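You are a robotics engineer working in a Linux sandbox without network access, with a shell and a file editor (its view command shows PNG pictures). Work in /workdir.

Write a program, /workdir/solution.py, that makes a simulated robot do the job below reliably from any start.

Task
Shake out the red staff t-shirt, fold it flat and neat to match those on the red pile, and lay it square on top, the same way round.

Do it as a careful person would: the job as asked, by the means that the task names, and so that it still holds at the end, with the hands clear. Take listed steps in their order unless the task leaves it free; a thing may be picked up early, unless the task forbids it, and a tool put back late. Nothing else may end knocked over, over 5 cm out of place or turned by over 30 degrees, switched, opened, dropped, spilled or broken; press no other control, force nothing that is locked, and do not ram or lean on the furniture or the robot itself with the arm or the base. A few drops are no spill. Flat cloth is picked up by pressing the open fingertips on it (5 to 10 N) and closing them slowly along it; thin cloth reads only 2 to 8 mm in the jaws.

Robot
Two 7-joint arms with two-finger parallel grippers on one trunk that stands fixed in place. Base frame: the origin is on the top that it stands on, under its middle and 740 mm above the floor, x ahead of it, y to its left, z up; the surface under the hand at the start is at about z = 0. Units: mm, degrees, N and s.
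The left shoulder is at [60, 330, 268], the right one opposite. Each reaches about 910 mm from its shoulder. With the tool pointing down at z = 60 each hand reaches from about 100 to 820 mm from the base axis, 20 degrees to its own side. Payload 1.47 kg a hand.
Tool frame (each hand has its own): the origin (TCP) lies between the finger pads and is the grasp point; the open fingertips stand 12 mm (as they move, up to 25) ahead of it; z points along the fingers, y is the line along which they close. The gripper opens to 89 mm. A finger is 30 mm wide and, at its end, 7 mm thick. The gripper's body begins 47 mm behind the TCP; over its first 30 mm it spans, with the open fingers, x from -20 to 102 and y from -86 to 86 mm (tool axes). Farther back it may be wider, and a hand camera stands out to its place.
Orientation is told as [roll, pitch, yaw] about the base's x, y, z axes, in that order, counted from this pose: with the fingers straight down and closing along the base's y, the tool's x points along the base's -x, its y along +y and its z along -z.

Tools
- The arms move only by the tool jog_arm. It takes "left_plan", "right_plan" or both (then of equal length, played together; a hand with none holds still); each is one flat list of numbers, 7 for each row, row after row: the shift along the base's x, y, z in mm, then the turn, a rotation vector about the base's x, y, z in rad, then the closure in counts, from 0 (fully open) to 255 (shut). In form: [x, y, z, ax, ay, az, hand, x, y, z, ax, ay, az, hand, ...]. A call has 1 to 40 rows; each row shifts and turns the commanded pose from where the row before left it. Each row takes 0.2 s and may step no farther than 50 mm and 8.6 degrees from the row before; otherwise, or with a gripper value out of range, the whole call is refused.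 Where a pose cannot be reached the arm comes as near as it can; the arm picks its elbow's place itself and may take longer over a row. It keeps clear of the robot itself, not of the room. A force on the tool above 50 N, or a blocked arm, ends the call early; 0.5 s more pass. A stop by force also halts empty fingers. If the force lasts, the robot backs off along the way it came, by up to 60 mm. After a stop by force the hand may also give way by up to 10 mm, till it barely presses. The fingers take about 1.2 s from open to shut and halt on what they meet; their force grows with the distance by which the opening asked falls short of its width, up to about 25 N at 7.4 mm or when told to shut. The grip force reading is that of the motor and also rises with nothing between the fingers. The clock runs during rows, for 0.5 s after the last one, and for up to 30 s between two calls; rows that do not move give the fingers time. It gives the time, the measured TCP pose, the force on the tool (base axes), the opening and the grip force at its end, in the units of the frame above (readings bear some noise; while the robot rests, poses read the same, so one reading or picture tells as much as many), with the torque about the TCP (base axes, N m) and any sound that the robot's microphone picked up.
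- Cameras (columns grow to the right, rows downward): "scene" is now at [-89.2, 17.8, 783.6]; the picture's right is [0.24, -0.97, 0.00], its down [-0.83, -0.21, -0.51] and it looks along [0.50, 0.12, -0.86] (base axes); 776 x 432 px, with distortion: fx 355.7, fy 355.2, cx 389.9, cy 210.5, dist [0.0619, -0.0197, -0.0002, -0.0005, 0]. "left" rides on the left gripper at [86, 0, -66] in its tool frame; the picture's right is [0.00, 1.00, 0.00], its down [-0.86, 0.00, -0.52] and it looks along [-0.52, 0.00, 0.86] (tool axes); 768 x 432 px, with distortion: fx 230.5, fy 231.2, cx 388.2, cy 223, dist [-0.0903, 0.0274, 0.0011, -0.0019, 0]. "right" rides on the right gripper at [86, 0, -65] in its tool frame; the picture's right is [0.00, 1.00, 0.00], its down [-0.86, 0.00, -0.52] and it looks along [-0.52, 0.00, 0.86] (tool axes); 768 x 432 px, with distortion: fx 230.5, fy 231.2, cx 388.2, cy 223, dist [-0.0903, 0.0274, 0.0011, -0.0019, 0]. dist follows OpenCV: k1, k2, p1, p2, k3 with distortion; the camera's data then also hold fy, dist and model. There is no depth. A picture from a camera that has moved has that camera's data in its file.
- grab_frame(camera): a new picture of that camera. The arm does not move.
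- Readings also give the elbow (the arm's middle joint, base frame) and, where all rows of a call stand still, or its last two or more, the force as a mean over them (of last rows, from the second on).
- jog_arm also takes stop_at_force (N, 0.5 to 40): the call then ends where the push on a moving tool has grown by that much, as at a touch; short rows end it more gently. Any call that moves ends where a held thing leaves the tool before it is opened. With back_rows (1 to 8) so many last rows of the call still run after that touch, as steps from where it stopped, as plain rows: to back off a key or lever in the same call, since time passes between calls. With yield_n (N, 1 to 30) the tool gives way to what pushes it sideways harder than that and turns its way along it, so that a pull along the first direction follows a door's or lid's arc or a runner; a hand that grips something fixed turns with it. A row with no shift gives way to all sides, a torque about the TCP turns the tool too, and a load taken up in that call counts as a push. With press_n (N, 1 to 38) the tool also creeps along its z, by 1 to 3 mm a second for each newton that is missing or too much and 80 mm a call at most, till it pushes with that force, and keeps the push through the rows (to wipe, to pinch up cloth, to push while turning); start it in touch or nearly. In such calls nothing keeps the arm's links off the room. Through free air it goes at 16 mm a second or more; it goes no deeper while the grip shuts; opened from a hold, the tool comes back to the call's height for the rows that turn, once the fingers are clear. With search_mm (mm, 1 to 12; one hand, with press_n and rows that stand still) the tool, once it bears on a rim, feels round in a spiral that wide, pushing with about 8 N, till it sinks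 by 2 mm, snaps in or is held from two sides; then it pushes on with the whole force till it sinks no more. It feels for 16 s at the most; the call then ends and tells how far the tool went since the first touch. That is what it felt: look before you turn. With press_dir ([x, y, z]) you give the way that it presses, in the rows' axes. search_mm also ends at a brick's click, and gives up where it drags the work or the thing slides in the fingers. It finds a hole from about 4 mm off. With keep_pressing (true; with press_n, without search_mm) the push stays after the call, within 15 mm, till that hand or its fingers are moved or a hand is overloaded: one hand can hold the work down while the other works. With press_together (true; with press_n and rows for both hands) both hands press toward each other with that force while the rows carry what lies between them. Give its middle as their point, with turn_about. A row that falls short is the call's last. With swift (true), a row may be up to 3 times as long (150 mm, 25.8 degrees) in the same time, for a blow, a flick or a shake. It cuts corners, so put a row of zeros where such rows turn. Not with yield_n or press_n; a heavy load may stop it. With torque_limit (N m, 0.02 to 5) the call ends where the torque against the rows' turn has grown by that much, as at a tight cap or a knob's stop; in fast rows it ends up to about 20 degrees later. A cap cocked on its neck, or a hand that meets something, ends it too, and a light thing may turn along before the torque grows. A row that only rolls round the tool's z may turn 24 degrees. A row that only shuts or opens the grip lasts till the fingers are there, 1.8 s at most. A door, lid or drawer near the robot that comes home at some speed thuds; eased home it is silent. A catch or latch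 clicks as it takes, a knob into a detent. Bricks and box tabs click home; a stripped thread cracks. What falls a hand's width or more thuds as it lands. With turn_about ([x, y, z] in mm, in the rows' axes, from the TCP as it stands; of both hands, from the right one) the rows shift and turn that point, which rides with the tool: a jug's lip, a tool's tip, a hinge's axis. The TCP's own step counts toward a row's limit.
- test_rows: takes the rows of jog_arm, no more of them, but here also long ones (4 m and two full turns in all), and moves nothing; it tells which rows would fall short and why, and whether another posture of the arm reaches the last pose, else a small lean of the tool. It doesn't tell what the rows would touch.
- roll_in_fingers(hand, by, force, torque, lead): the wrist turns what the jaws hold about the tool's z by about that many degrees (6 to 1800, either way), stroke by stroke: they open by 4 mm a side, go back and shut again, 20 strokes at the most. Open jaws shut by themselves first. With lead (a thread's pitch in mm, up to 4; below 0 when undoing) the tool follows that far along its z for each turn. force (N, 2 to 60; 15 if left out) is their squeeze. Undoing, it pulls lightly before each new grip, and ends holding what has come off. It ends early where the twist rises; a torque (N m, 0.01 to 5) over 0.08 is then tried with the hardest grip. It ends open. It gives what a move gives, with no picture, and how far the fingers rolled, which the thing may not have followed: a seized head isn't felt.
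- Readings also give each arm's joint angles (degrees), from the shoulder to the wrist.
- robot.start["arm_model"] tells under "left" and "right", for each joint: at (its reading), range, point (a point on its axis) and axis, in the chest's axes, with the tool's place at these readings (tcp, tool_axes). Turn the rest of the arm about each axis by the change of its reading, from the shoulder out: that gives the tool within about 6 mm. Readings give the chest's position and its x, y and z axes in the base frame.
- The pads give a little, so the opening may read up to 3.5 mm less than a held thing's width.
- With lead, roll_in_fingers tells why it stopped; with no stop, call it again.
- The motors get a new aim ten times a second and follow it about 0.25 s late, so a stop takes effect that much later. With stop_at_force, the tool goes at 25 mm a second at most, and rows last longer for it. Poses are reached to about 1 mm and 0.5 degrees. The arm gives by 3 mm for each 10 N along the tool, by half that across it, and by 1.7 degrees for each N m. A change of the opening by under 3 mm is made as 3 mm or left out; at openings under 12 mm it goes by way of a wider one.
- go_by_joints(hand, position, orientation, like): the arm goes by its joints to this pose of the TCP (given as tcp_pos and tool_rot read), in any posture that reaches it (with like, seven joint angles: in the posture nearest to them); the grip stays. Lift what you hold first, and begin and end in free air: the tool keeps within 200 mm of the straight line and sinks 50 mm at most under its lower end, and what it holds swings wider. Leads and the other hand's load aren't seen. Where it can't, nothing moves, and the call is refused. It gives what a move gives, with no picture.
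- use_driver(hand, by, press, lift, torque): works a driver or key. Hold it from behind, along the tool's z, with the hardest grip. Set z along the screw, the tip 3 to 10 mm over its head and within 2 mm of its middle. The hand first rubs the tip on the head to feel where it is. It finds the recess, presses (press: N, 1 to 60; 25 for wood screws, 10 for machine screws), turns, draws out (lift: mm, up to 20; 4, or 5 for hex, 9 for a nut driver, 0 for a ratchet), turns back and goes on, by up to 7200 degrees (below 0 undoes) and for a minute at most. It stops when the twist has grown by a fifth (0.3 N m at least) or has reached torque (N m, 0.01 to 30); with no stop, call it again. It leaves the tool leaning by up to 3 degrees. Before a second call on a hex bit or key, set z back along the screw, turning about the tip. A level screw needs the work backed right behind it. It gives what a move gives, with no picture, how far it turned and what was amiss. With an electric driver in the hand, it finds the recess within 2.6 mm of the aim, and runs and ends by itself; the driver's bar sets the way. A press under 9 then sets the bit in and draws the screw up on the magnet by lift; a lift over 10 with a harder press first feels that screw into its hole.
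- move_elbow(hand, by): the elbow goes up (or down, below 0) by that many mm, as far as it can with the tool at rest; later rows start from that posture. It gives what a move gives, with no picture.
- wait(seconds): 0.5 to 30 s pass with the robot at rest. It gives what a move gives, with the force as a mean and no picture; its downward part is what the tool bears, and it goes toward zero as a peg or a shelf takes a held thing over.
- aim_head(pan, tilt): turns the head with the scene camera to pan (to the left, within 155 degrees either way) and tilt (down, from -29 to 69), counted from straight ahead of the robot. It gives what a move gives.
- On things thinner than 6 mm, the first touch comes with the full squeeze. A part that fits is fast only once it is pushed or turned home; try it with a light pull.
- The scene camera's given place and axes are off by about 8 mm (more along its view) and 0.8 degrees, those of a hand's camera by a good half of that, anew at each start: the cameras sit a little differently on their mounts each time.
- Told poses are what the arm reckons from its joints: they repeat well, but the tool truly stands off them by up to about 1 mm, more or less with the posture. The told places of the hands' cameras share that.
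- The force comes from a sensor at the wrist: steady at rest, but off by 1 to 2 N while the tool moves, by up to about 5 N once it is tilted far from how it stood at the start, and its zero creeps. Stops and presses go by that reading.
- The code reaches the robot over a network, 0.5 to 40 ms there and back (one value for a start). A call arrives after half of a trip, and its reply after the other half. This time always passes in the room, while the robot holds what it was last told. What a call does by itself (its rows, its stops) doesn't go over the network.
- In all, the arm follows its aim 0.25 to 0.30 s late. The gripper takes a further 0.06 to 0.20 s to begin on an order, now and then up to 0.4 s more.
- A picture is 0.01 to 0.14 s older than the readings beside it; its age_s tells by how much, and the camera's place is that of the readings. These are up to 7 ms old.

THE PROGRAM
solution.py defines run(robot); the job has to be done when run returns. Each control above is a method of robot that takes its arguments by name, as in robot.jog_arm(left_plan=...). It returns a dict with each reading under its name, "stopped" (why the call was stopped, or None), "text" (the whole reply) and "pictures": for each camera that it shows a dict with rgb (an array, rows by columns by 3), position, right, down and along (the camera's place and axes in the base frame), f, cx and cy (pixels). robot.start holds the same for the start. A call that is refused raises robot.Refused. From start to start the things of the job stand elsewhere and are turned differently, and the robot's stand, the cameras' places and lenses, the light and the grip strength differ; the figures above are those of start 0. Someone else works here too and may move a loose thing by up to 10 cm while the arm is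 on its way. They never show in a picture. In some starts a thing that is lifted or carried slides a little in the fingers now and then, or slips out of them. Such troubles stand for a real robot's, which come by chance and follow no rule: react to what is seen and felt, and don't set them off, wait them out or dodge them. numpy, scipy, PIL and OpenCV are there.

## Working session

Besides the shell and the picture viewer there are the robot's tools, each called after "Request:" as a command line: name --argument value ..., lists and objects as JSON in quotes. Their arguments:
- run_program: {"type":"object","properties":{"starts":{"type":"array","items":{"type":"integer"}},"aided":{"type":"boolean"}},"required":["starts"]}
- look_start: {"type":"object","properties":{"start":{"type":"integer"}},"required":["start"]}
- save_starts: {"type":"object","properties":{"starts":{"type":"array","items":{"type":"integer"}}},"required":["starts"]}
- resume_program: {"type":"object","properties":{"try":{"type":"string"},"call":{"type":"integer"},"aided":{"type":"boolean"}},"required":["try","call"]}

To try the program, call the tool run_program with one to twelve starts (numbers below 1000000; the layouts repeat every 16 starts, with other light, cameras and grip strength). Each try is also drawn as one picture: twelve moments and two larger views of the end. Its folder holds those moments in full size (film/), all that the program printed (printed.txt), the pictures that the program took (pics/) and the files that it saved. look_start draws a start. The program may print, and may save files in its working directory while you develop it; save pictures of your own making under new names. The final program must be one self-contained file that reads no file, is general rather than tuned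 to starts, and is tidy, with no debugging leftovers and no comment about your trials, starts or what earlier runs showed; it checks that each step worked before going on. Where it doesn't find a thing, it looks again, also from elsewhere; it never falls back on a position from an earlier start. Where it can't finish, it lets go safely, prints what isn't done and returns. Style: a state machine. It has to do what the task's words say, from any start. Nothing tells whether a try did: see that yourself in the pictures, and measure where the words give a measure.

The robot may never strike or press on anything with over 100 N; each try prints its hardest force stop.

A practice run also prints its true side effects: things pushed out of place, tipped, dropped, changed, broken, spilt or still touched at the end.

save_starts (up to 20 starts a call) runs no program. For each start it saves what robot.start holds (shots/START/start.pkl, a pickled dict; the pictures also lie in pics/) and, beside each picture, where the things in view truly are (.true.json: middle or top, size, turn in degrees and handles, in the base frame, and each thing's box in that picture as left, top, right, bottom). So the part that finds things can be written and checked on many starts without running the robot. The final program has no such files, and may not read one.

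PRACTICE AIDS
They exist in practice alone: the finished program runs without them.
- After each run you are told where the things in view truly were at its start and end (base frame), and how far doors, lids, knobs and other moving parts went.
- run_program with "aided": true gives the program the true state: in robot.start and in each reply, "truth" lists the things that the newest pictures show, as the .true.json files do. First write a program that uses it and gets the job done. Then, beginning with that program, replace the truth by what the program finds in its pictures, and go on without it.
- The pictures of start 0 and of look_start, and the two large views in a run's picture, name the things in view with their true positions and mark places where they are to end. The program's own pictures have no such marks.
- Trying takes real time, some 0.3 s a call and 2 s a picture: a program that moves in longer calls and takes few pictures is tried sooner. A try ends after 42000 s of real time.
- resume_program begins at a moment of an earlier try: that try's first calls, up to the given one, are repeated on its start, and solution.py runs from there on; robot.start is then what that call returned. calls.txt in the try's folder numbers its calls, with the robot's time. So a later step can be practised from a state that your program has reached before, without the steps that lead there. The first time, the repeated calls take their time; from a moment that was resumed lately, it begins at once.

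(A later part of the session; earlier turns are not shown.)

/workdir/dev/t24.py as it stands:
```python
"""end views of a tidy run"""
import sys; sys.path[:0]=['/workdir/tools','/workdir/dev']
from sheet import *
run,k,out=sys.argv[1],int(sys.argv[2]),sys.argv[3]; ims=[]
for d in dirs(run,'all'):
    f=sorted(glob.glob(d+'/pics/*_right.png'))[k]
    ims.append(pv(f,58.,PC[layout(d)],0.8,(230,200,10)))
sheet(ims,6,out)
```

Request:
run_program --starts '[348,349,350,351,352,353,354,355,356,357,361,362]' --aided false

```text
start 348: the program ran to its end; ended at 246 s after 142 calls; force stops 0; side effects: none; picture: runs/046_start348/film.png
truly, at the start (base frame, mm): red staff t-shirt middle [375.0, 44.0, 46.0], its own corners (two of the hem, then the upper outer ends) [[430.0, -48.0, 2.0], [415.0, -14.0, 1.0], [477.0, 21.0, 30.0], [469.0, 9.0, 4.0]], the middle of its top edge [341.0, 95.0, 80.0], 12% lying open; folded staff t-shirt middle [574.0, -229.0, 29.0], turned 136.0 degrees; folded staff t-shirt middle [573.0, -236.0, 9.0], turned 134.0 degrees; laundry basket middle [322.0, -499.0, 45.0], turned 135.0 degrees
truly, at the end (base frame, mm): red staff t-shirt middle [576.0, -231.0, 50.0], its own corners (two of the hem, then the upper outer ends) [[523.0, -365.0, 44.0], [449.0, -248.0, 47.0], [553.0, -299.0, 48.0], [498.0, -267.0, 40.0]], the middle of its top edge [441.0, -357.0, 41.0], 30% lying open; laundry basket middle [322.0, -499.0, 45.0], turned 135.0 degrees
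The shirt lies folded on the pile.

start 349: the program ran to its end; ended at 231 s after 135 calls; force stops 0; side effects: none; picture: runs/046_start349/film.png
truly, at the start (base frame, mm): red staff t-shirt middle [283.0, 5.0, 46.0], its own corners (two of the hem, then the upper outer ends) [[307.0, -100.0, 2.0], [303.0, -64.0, 1.0], [373.0, -49.0, 30.0], [361.0, -58.0, 4.0]], the middle of its top edge [266.0, 64.0, 80.0], 12% lying open; folded staff t-shirt middle [467.0, -265.0, 29.0], turned 136.0 degrees; folded staff t-shirt middle [467.0, -272.0, 9.0], turned 134.0 degrees; laundry basket middle [216.0, -534.0, 45.0], turned 135.0 degrees
truly, at the end (base frame, mm): red staff t-shirt middle [476.0, -251.0, 51.0], its own corners (two of the hem, then the upper outer ends) [[408.0, -348.0, 41.0], [339.0, -242.0, 45.0], [447.0, -311.0, 49.0], [405.0, -269.0, 40.0]], the middle of its top edge [357.0, -382.0, 41.0], 29% lying open; laundry basket middle [216.0, -534.0, 45.0], turned 135.0 degrees; folded staff t-shirt middle [468.0, -265.0, 29.0], turned 136.0 degrees; folded staff t-shirt middle [467.0, -272.0, 9.0], turned 134.0 degrees
The shirt lies folded on the pile.

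start 350: the program ran to its end; ended at 251 s after 140 calls; force stops 0; side effects: none; picture: runs/046_start350/film.png
truly, at the start (base frame, mm): red staff t-shirt middle [348.0, 88.0, 46.0], its own corners (two of the hem, then the upper outer ends) [[379.0, -15.0, 2.0], [372.0, 21.0, 1.0], [441.0, 41.0, 30.0], [430.0, 32.0, 4.0]], the middle of its top edge [327.0, 146.0, 81.0], 12% lying open; folded staff t-shirt middle [538.0, -194.0, 29.0], turned 136.0 degrees; folded staff t-shirt middle [537.0, -201.0, 9.0], turned 134.0 degrees
truly, at the end (base frame, mm): red staff t-shirt middle [540.0, -188.0, 50.0], its own corners (two of the hem, then the upper outer ends) [[472.0, -284.0, 48.0], [424.0, -222.0, 46.0], [529.0, -269.0, 51.0], [473.0, -214.0, 40.0]], the middle of its top edge [419.0, -312.0, 41.0], 28% lying open; laundry basket middle [286.0, -463.0, 45.0], turned 135.0 degrees
The shirt lies folded on the pile.

start 351: the program ran to its end; ended at 243 s after 134 calls; force stops 0; side effects: none; picture: runs/046_start351/film.png
truly, at the start (base frame, mm): red staff t-shirt middle [334.0, 57.0, 46.0], its own corners (two of the hem, then the upper outer ends) [[352.0, -49.0, 2.0], [350.0, -12.0, 1.0], [421.0, -1.0, 30.0], [408.0, -9.0, 4.0]], the middle of its top edge [320.0, 117.0, 80.0], 12% lying open; folded staff t-shirt middle [538.0, -194.0, 29.0], turned 136.0 degrees; folded staff t-shirt middle [537.0, -201.0, 9.0], turned 134.0 degrees
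truly, at the end (base frame, mm): red staff t-shirt middle [547.0, -181.0, 51.0], its own corners (two of the hem, then the upper outer ends) [[483.0, -292.0, 41.0], [409.0, -221.0, 41.0], [505.0, -239.0, 45.0], [470.0, -198.0, 40.0]], the middle of its top edge [415.0, -310.0, 41.0], 30% lying open; laundry basket middle [286.0, -463.0, 45.0], turned 135.0 degrees
The shirt lies folded on the pile.

start 352: the program ran to its end; ended at 239 s after 138 calls; force stops 0; side effects: none; picture: runs/046_start352/film.png
truly, at the start (base frame, mm): red staff t-shirt middle [350.0, 86.0, 46.0], its own corners (two of the hem, then the upper outer ends) [[355.0, -21.0, 2.0], [357.0, 16.0, 1.0], [428.0, 18.0, 30.0], [416.0, 12.0, 4.0]], the middle of its top edge [344.0, 148.0, 80.0], 12% lying open; folded staff t-shirt middle [538.0, -194.0, 29.0], turned 136.0 degrees; folded staff t-shirt middle [537.0, -201.0, 9.0], turned 134.0 degrees
truly, at the end (base frame, mm): red staff t-shirt middle [540.0, -187.0, 50.0], its own corners (two of the hem, then the upper outer ends) [[483.0, -315.0, 41.0], [439.0, -243.0, 44.0], [504.0, -268.0, 45.0], [472.0, -202.0, 40.0]], the middle of its top edge [411.0, -323.0, 41.0], 31% lying open; laundry basket middle [286.0, -463.0, 45.0], turned 135.0 degrees
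The shirt lies folded on the pile.

start 353: the program ran to its end; ended at 1027 s after 598 calls; force stops 0; side effects: none; picture: runs/046_start353/film.png
truly, at the start (base frame, mm): red staff t-shirt middle [433.0, 37.0, 46.0], its own corners (two of the hem, then the upper outer ends) [[473.0, -62.0, 2.0], [463.0, -27.0, 1.0], [530.0, -2.0, 30.0], [519.0, -12.0, 4.0]], the middle of its top edge [406.0, 94.0, 79.0], 12% lying open; folded staff t-shirt middle [574.0, -229.0, 29.0], turned 136.0 degrees; folded staff t-shirt middle [573.0, -236.0, 9.0], turned 134.0 degrees; laundry basket middle [322.0, -499.0, 45.0], turned 135.0 degrees
truly, at the end (base frame, mm): red staff t-shirt middle [366.0, -39.0, 27.0], its own corners (two of the hem, then the upper outer ends) [[333.0, 140.0, 4.0], [407.0, 137.0, 42.0], [254.0, -145.0, 5.0], [436.0, -123.0, 9.0]], the middle of its top edge [366.0, -148.0, 26.0], 22% lying open; laundry basket middle [322.0, -499.0, 45.0], turned 135.0 degrees
fold_in_half: the shirt lies on its face
shake_out: the shirt would not hang open
fold_in_half: the shirt lies on its face
hang: the shirt does not hang from the hand
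shake_out: the shirt would not hang open
hang: the shirt slipped out of the fingers
second_corner: no corner hangs down between the hands
Not done: the shirt does not lie neatly folded on the pile.

start 354: the program ran to its end; ended at 240 s after 144 calls; force stops 0; side effects: none; picture: runs/046_start354/film.png
truly, at the start (base frame, mm): red staff t-shirt middle [337.0, 5.0, 46.0], its own corners (two of the hem, then the upper outer ends) [[350.0, -101.0, 2.0], [349.0, -64.0, 1.0], [420.0, -58.0, 30.0], [408.0, -65.0, 4.0]], the middle of its top edge [327.0, 66.0, 80.0], 12% lying open; folded staff t-shirt middle [538.0, -265.0, 29.0], turned 136.0 degrees; folded staff t-shirt middle [537.0, -272.0, 9.0], turned 134.0 degrees; laundry basket middle [286.0, -534.0, 45.0], turned 135.0 degrees
truly, at the end (base frame, mm): red staff t-shirt middle [549.0, -248.0, 51.0], its own corners (two of the hem, then the upper outer ends) [[438.0, -311.0, 41.0], [356.0, -287.0, 41.0], [541.0, -295.0, 48.0], [475.0, -287.0, 40.0]], the middle of its top edge [439.0, -380.0, 41.0], 27% lying open; laundry basket middle [286.0, -534.0, 45.0], turned 135.0 degrees; folded staff t-shirt middle [538.0, -265.0, 29.0], turned 136.0 degrees
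The shirt lies folded on the pile.

start 355: the program ran to its end; ended at 253 s after 151 calls; force stops 0; side effects: none; picture: runs/046_start355/film.png
truly, at the start (base frame, mm): red staff t-shirt middle [275.0, 6.0, 46.0], its own corners (two of the hem, then the upper outer ends) [[284.0, -100.0, 2.0], [285.0, -64.0, 1.0], [356.0, -60.0, 30.0], [343.0, -67.0, 4.0]], the middle of its top edge [268.0, 68.0, 80.0], 12% lying open; folded staff t-shirt middle [467.0, -265.0, 29.0], turned 136.0 degrees; folded staff t-shirt middle [467.0, -272.0, 9.0], turned 134.0 degrees; laundry basket middle [216.0, -534.0, 45.0], turned 135.0 degrees
truly, at the end (base frame, mm): red staff t-shirt middle [473.0, -257.0, 50.0], its own corners (two of the hem, then the upper outer ends) [[397.0, -351.0, 41.0], [326.0, -290.0, 49.0], [437.0, -312.0, 45.0], [415.0, -286.0, 40.0]], the middle of its top edge [341.0, -377.0, 41.0], 30% lying open; laundry basket middle [216.0, -534.0, 45.0], turned 135.0 degrees; folded staff t-shirt middle [468.0, -265.0, 29.0], turned 136.0 degrees; folded staff t-shirt middle [467.0, -272.0, 9.0], turned 134.0 degrees
The shirt lies folded on the pile.

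start 356: the program ran to its end; ended at 501 s after 276 calls; force stops 0; side effects: none; picture: runs/046_start356/film.png
truly, at the start (base frame, mm): red staff t-shirt middle [343.0, 74.0, 46.0], its own corners (two of the hem, then the upper outer ends) [[370.0, -29.0, 2.0], [365.0, 7.0, 1.0], [434.0, 23.0, 30.0], [423.0, 14.0, 4.0]], the middle of its top edge [325.0, 133.0, 80.0], 12% lying open; folded staff t-shirt middle [538.0, -194.0, 29.0], turned 136.0 degrees; folded staff t-shirt middle [537.0, -201.0, 9.0], turned 134.0 degrees; laundry basket middle [286.0, -463.0, 45.0], turned 135.0 degrees
truly, at the end (base frame, mm): red staff t-shirt middle [538.0, -189.0, 50.0], its own corners (two of the hem, then the upper outer ends) [[474.0, -300.0, 41.0], [395.0, -224.0, 44.0], [519.0, -254.0, 49.0], [472.0, -219.0, 40.0]], the middle of its top edge [401.0, -290.0, 44.0], 29% lying open; laundry basket middle [286.0, -463.0, 45.0], turned 135.0 degrees
inspect: the folded shirt is not square
The shirt lies folded on the pile.

start 357: the program ran to its end; ended at 256 s after 141 calls; force stops 0; side effects: none; picture: runs/046_start357/film.png
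truly, at the start (base frame, mm): red staff t-shirt middle [344.0, 85.0, 46.0], its own corners (two of the hem, then the upper outer ends) [[350.0, -22.0, 2.0], [352.0, 14.0, 1.0], [423.0, 17.0, 30.0], [411.0, 11.0, 4.0]], the middle of its top edge [338.0, 146.0, 80.0], 12% lying open; folded staff t-shirt middle [538.0, -194.0, 29.0], turned 136.0 degrees; folded staff t-shirt middle [537.0, -201.0, 9.0], turned 134.0 degrees
truly, at the end (base frame, mm): red staff t-shirt middle [541.0, -180.0, 51.0], its own corners (two of the hem, then the upper outer ends) [[515.0, -329.0, 46.0], [465.0, -235.0, 57.0], [475.0, -258.0, 40.0], [482.0, -186.0, 40.0]], the middle of its top edge [410.0, -317.0, 41.0], 30% lying open; laundry basket middle [286.0, -463.0, 45.0], turned 135.0 degrees
The shirt lies folded on the pile.

start 361: the program ran to its end; ended at 257 s after 141 calls; force stops 0; side effects: none; picture: runs/046_start361/film.png
truly, at the start (base frame, mm): red staff t-shirt middle [287.0, 7.0, 46.0], its own corners (two of the hem, then the upper outer ends) [[311.0, -97.0, 2.0], [307.0, -61.0, 1.0], [377.0, -46.0, 30.0], [365.0, -55.0, 4.0]], the middle of its top edge [270.0, 67.0, 80.0], 12% lying open; folded staff t-shirt middle [467.0, -265.0, 29.0], turned 136.0 degrees; folded staff t-shirt middle [467.0, -272.0, 9.0], turned 134.0 degrees; laundry basket middle [216.0, -534.0, 45.0], turned 135.0 degrees
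truly, at the end (base frame, mm): red staff t-shirt middle [474.0, -251.0, 51.0], its own corners (two of the hem, then the upper outer ends) [[387.0, -301.0, 47.0], [314.0, -282.0, 43.0], [443.0, -320.0, 53.0], [410.0, -276.0, 40.0]], the middle of its top edge [351.0, -392.0, 41.0], 29% lying open; laundry basket middle [216.0, -534.0, 45.0], turned 135.0 degrees; folded staff t-shirt middle [468.0, -265.0, 29.0], turned 136.0 degrees; folded staff t-shirt middle [467.0, -272.0, 9.0], turned 134.0 degrees
The shirt lies folded on the pile.

start 362: the program ran to its end; ended at 240 s after 141 calls; force stops 0; side effects: none; picture: runs/046_start362/film.png
truly, at the start (base frame, mm): red staff t-shirt middle [352.0, 38.0, 46.0], its own corners (two of the hem, then the upper outer ends) [[388.0, -63.0, 2.0], [379.0, -27.0, 1.0], [447.0, -5.0, 30.0], [436.0, -14.0, 4.0]], the middle of its top edge [328.0, 96.0, 79.0], 12% lying open; folded staff t-shirt middle [503.0, -229.0, 29.0], turned 136.0 degrees; folded staff t-shirt middle [502.0, -236.0, 9.0], turned 134.0 degrees
truly, at the end (base frame, mm): red staff t-shirt middle [511.0, -223.0, 51.0], its own corners (two of the hem, then the upper outer ends) [[445.0, -335.0, 47.0], [373.0, -257.0, 41.0], [481.0, -282.0, 47.0], [434.0, -248.0, 40.0]], the middle of its top edge [381.0, -342.0, 45.0], 30% lying open; laundry basket middle [251.0, -499.0, 45.0], turned 135.0 degrees; folded staff t-shirt middle [503.0, -229.0, 29.0], turned 136.0 degrees
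The shirt lies folded on the pile.
```

```bash
cd /workdir; python dev/t25.py 046 348,349,350,351,352,354,355,356,357,361,362; python dev/t24.py 046 -2 viz/c.png; python dev/t24.py 046 -1 viz/d.png
```

```text
348 pile 352x279 stack 359x302 off 4,-0 turn -1.1 collar 11 (pile 12) logo 31,-6 jut 9 h 18/26/36
     out: far [ 6 14 16 18 10] near [ 6 22 20 18 16] fold [ 0  0  0  0 -2] collar [16 16 22 12 34]
349 pile 343x271 stack 347x282 off -3,4 turn 0.4 collar -2 (pile 1) logo 15,-9 jut 4 h 18/26/34
     out: far [12 15 14 14  4] near [-3  9 10  9  9] fold [-2  0 -2  8  9] collar [ 2  4  2  9 18]
350 pile 345x273 stack 352x276 off 3,4 turn 0.0 collar -11 (pile -7) logo 27,-6 jut 4 h 22/28/34
     out: far [12 12  9  8  6] near [ 0 10  9  4  0] fold [-2  0  0  0  0] collar [15 14  6 14 28]
351 pile 341x269 stack 355x291 off 0,6 turn 1.3 collar -2 (pile 2) logo 12,-7 jut 6 h 16/24/32
     out: far [10 18 20 21 14] near [ 9 16 15 14 12] fold [-2  0  2 10 10] collar [ 8  0  9 15 15]
352 pile 348x276 stack 364x289 off 8,5 turn 0.1 collar -2 (pile 2) logo 20,1 jut 4 h 18/26/36
     out: far [12 16 15 16 15] near [ 4 10 12 10 10] fold [-2  0 -2  0  3] collar [21 21 20 20 21]
354 pile 350x277 stack 351x280 off -5,6 turn 1.9 collar -6 (pile -3) logo -1,-22 jut 6 h 22/28/40
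     out: far [10 14 12 10  9] near [-124    2    8    6    8] fold [ 0  0  0  9 15] collar [-6 -6 -8 -4  8]
355 pile 347x275 stack 351x292 off 2,4 turn -3.2 collar 5 (pile 15) logo 20,-5 jut 10 h 22/26/36
     out: far [ 4 15 20 21 20] near [26 24 16  4  0] fold [0 0 2 0 0] collar [10 -3 14 10 30]
356 pile 349x277 stack 356x301 off 4,-1 turn -2.4 collar 14 (pile 18) logo 24,-2 jut 9 h 18/28/36
     out: far [12 15 14 15 18] near [24 33 22 16 15] fold [0 0 2 2 0] collar [16 -9 10  6 26]
357 pile 343x272 stack 361x289 off 5,8 turn 0.2 collar 4 (pile 12) logo 20,12 jut 9 h 20/28/34
     out: far [10 15 20 21 14] near [ 9 12 10  6  4] fold [0 0 3 9 9] collar [28 16 16 16 14]
361 pile 347x275 stack 358x277 off -1,8 turn -1.0 collar -7 (pile 3) logo 18,-13 jut 10 h 16/28/34
     out: far [ 4  9 10 15 15] near [ 4 10  4 -2 -8] fold [0 0 2 2 6] collar [ 8 14 10  9 27]
362 pile 346x274 stack 347x295 off 2,1 turn -3.8 collar 3 (pile 10) logo 16,-7 jut 10 h 18/26/32
     out: far [ 6 14 16 21  9] near [12 22 15 12 12] fold [0 0 0 0 0] collar [ 9 -3  4  9 20]
(738, 1926, 3)
(738, 1926, 3)
```

View /workdir/viz/c.png

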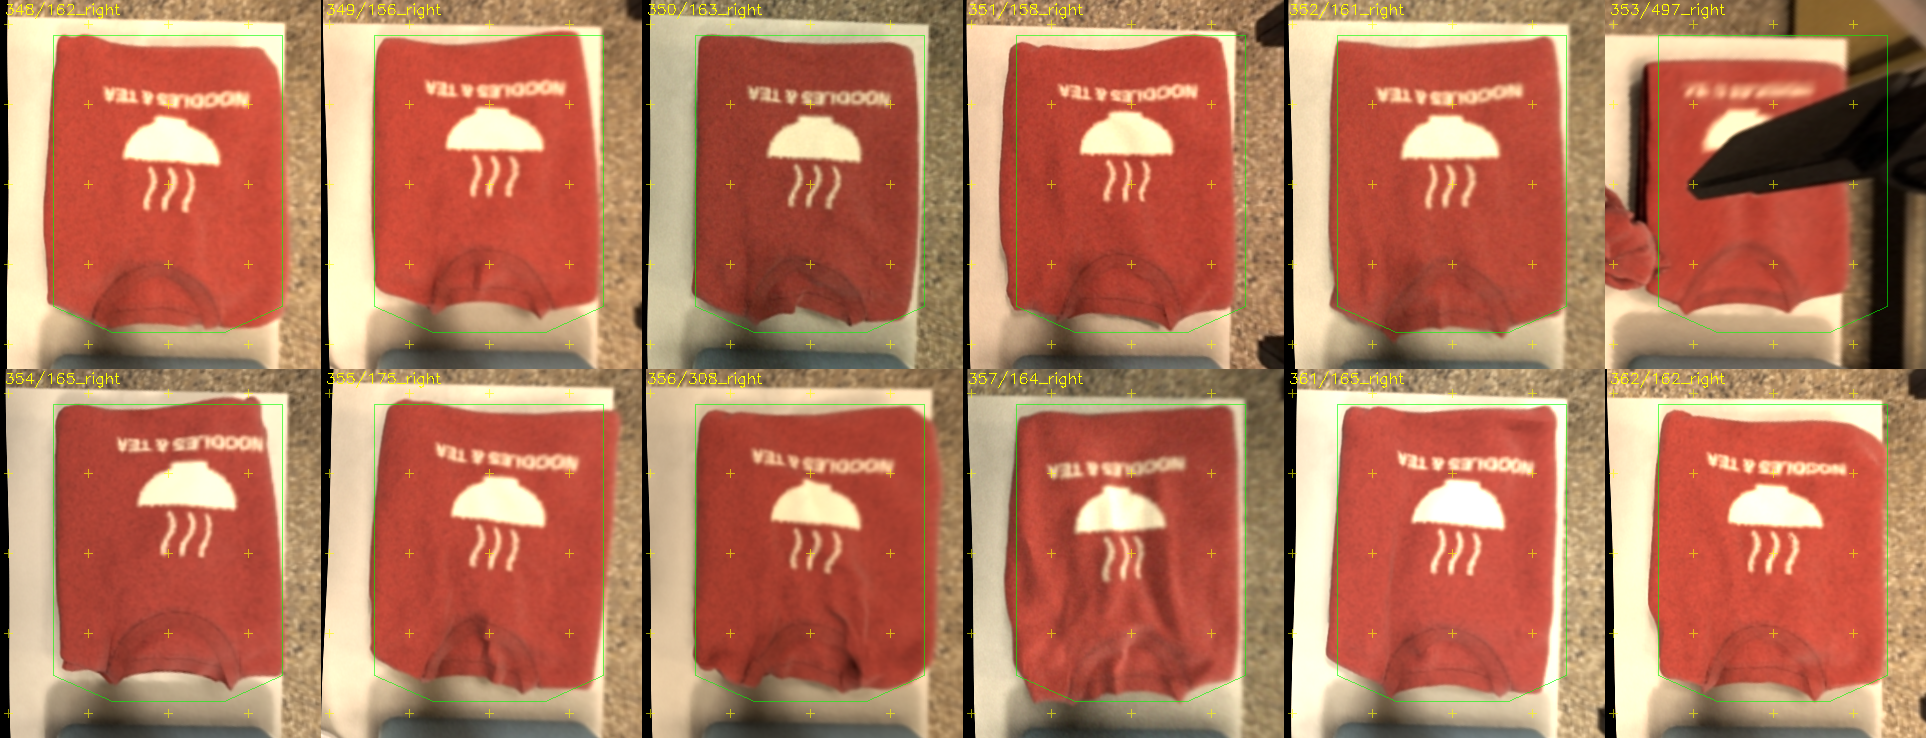

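View /workdir/runs/046_start353/film.png

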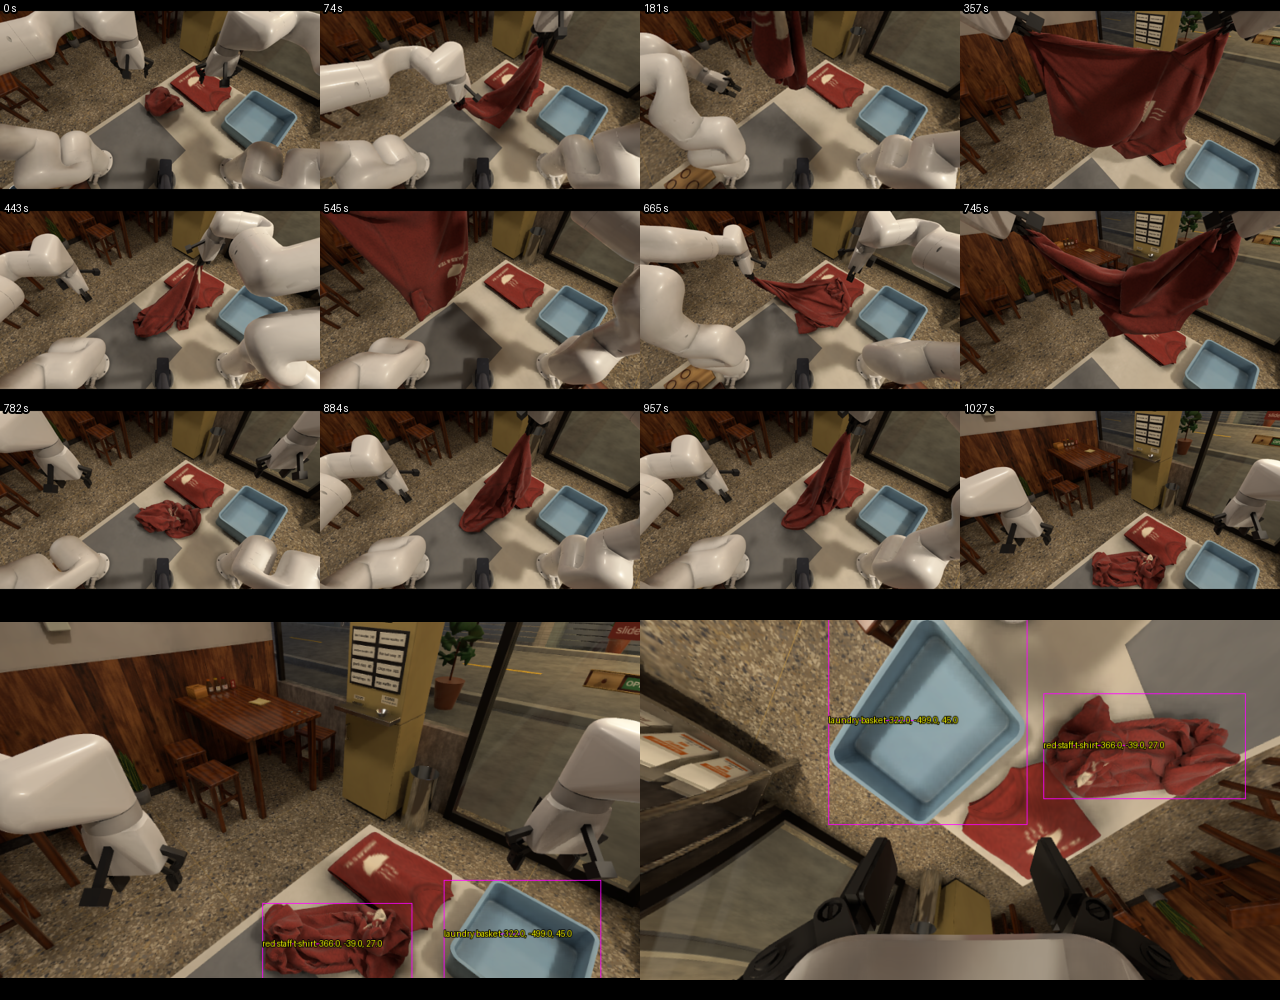

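```bash
cd /workdir && ls runs/046_start353/pics/*.png | xargs -n1 basename | tr '\n' ' '; echo; ls runs/046_start356/pics/*.png | xargs -n1 basename | tr '\n' ' '; echo; cat tools/mont.py; head -c 1500 runs/046_start353/calls.txt
```

```text
000_left.png 000_right.png 000_scene.png 003_scene.png 005_right.png 008_right.png 010_right.png 013_right.png 022_scene.png 023_scene.png 026_right.png 032_left.png 035_scene.png 037_left.png 042_left.png 045_scene.png 047_left.png 064_scene.png 070_scene.png 072_right.png 092_scene.png 095_scene.png 102_right.png 106_scene.png 114_left.png 117_scene.png 119_left.png 124_left.png 126_scene.png 128_left.png 142_scene.png 148_left.png 151_scene.png 153_left.png 167_scene.png 172_left.png 176_scene.png 178_left.png 191_scene.png 196_left.png 200_scene.png 202_left.png 216_scene.png 221_scene.png 223_right.png 246_scene.png 250_scene.png 255_scene.png 257_right.png 273_scene.png 279_scene.png 280_scene.png 283_right.png 286_right.png 291_left.png 293_scene.png 295_left.png 309_scene.png 314_scene.png 316_right.png 336_scene.png 338_scene.png 343_scene.png 345_right.png 360_scene.png 363_scene.png 368_right.png 372_scene.png 379_left.png 383_left.png 386_scene.png 388_left.png 399_scene.png 404_left.png 407_scene.png 409_left.png 423_scene.png 428_scene.png 430_right.png 452_scene.png 456_scene.png 461_scene.png 463_right.png 485_scene.png 490_scene.png 491_scene.png 494_right.png 497_right.png 501_scene.png 502_scene.png 505_right.png 509_left.png 511_scene.png 513_left.png 525_scene.png 530_left.png 533_scene.png 535_left.png 546_scene.png 551_left.png 554_scene.png 556_left.png 566_scene.png 571_left.png 574_scene.png 576_left.png 586_scene.png 591_left.png 594_scene.png 596_left.png 607_scene.png 612_left.png 615_scene.png 617_left.png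 628_scene.png 
000_left.png 000_right.png 000_scene.png 004_scene.png 006_right.png 009_right.png 011_right.png 014_right.png 023_scene.png 024_scene.png 027_right.png 033_left.png 035_scene.png 037_left.png 056_scene.png 062_scene.png 064_right.png 083_scene.png 086_scene.png 093_right.png 094_left.png 111_right.png 119_scene.png 126_right.png 128_right.png 144_right.png 146_right.png 163_right.png 165_right.png 170_scene.png 180_left.png 182_scene.png 184_left.png 194_left.png 197_scene.png 199_left.png 211_scene.png 216_scene.png 218_right.png 237_scene.png 240_scene.png 245_right.png 246_left.png 263_right.png 268_scene.png 274_right.png 276_right.png 291_right.png 293_right.png 308_right.png 310_right.png 
import sys,cv2,numpy as np,glob,os
# usage: mont.py out cols scale files...   (file may carry :x0,y0,x1,y1 crop and :r for 180 turn)
out,cols,sc=sys.argv[1],int(sys.argv[2]),float(sys.argv[3])
ims=[]
for a in sys.argv[4:]:
    f,*o=a.split(':')
    for g in sorted(glob.glob(f)):
        im=cv2.imread(g)
        for x in o:
            if x=='r': im=im[::-1,::-1]
            else:
                x0,y0,x1,y1=map(int,x.split(',')); im=im[y0:y1,x0:x1]
        im=cv2.resize(im,None,fx=sc,fy=sc,interpolation=cv2.INTER_CUBIC if sc>1 else cv2.INTER_AREA)
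        p=g.split('/'); cv2.putText(im,(p[1].split('start')[-1]+'/' if len(p)>2 else '')+os.path.basename(g)[:-4],(4,14),0,0.5,(0,255,255),1)
        ims.append(im)
H=max(i.shape[0] for i in ims);W=max(i.shape[1] for i in ims)
rows=(len(ims)+cols-1)//cols
M=np.zeros((rows*H,cols*W,3),np.uint8)
for k,i in enumerate(ims): M[k//cols*H:k//cols*H+i.shape[0],k%cols*W:k%cols*W+i.shape[1]]=i
cv2.imwrite(out,M,[1,90]); print(M.shape)
1 2.8 s jog_arm
2 3.8 s aim_head
3 3.8 s grab_frame
4 6.9 s jog_arm
5 7.0 s grab_frame
6 9.7 s jog_arm
7 9.7 s grab_frame
8 12.5 s jog_arm
9 12.5 s grab_frame
10 16.4 s jog_arm
11 16.5 s grab_frame
12 18.4 s jog_arm
13 19.7 s jog_arm
14 21.1 s jog_arm
15 22.4 s jog_arm
16 23.7 s jog_arm
17 27.5 s jog_arm
18 27.6 s grab_frame
19 27.8 s grab_frame
20 29.9 s go_by_joints
21 30.7 s jog_arm
22 30.7 s grab_frame
23 35.3 s jog_arm
24 40.5 s jog_arm
25 43.4 s jog_arm
26 43.5 s grab_frame
27 48.2 s jog_arm
28 48.2 s grab_frame
29 50.1 s jog_arm
30 50.2 s grab_frame
31 53.3 s jog_arm
32 54.2 s go_by_joints
33 57.2 s jog_arm
34 57.2 s grab_frame
35 62.0 s jog_arm
36 62.0 s grab_frame
37 64.5 s jog_arm
38 64.5 s grab_frame
39 67.1 s jog_arm
40 68.5 s jog_arm
41 70.2 s jog_arm
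42 74.3 s jog_arm
43 76.8 s jog_arm
44 77.7 s jog_arm
45 78.5 s jog_arm
46 79.2 s jog_arm
47 80.0 s jog_arm
48 80.7 s jog_arm
49 81.6 s jog_arm
50 82.3 s jog_arm
51 83.6 s aim_head
52 83.6 s grab_frame
53 87.6 s jog_arm
54 90.9 s jog_arm
55 93.7 s go_by_joints
56 95.0 s aim_head
57 95.0 s grab_frame
58 97.3 s jog_arm
59 97.4 s grab_frame
60 100.1 s jog_arm
61 101.5 s jog_arm
62 104.2 s jog_arm
63 108.3 s jog_arm
64 109.0 s jog_arm
65 109.8 s jog_arm
66 110.5 s jog_arm
67 111.4 s jog_arm
68 112.2 s jog_arm
69 112.9 s jog_arm
70 113.6 s jog_arm
71 114.4 s jog_arm
72 115.1 s jog_arm
73 115.8 s jog_arm
74 118.3 s jog_arm
75 119.6 s aim_head
76 119.6 s grab_frame
77 121.8 s jog_arm
78 123.0 s aim_head
79 123.0 s grab_fra
```

```bash
cd /workdir && P=runs/046_start353/pics; python tools/mont.py viz/a.png 3 0.8 $P/{026_right,032_left,037_left,042_left,047_left,064_scene,070_scene,072_right,092_scene,095_scene,102_right,106_scene}.png; P=runs/046_start356/pics; python tools/mont.py viz/b.png 3 0.8 $P/{027_right,033_left,037_left,056_scene,062_scene,064_right,083_scene,086_scene,093_right,111_right,119_scene,163_right}.png
```

```text
(1384, 1863, 3)
(1384, 1863, 3)
```

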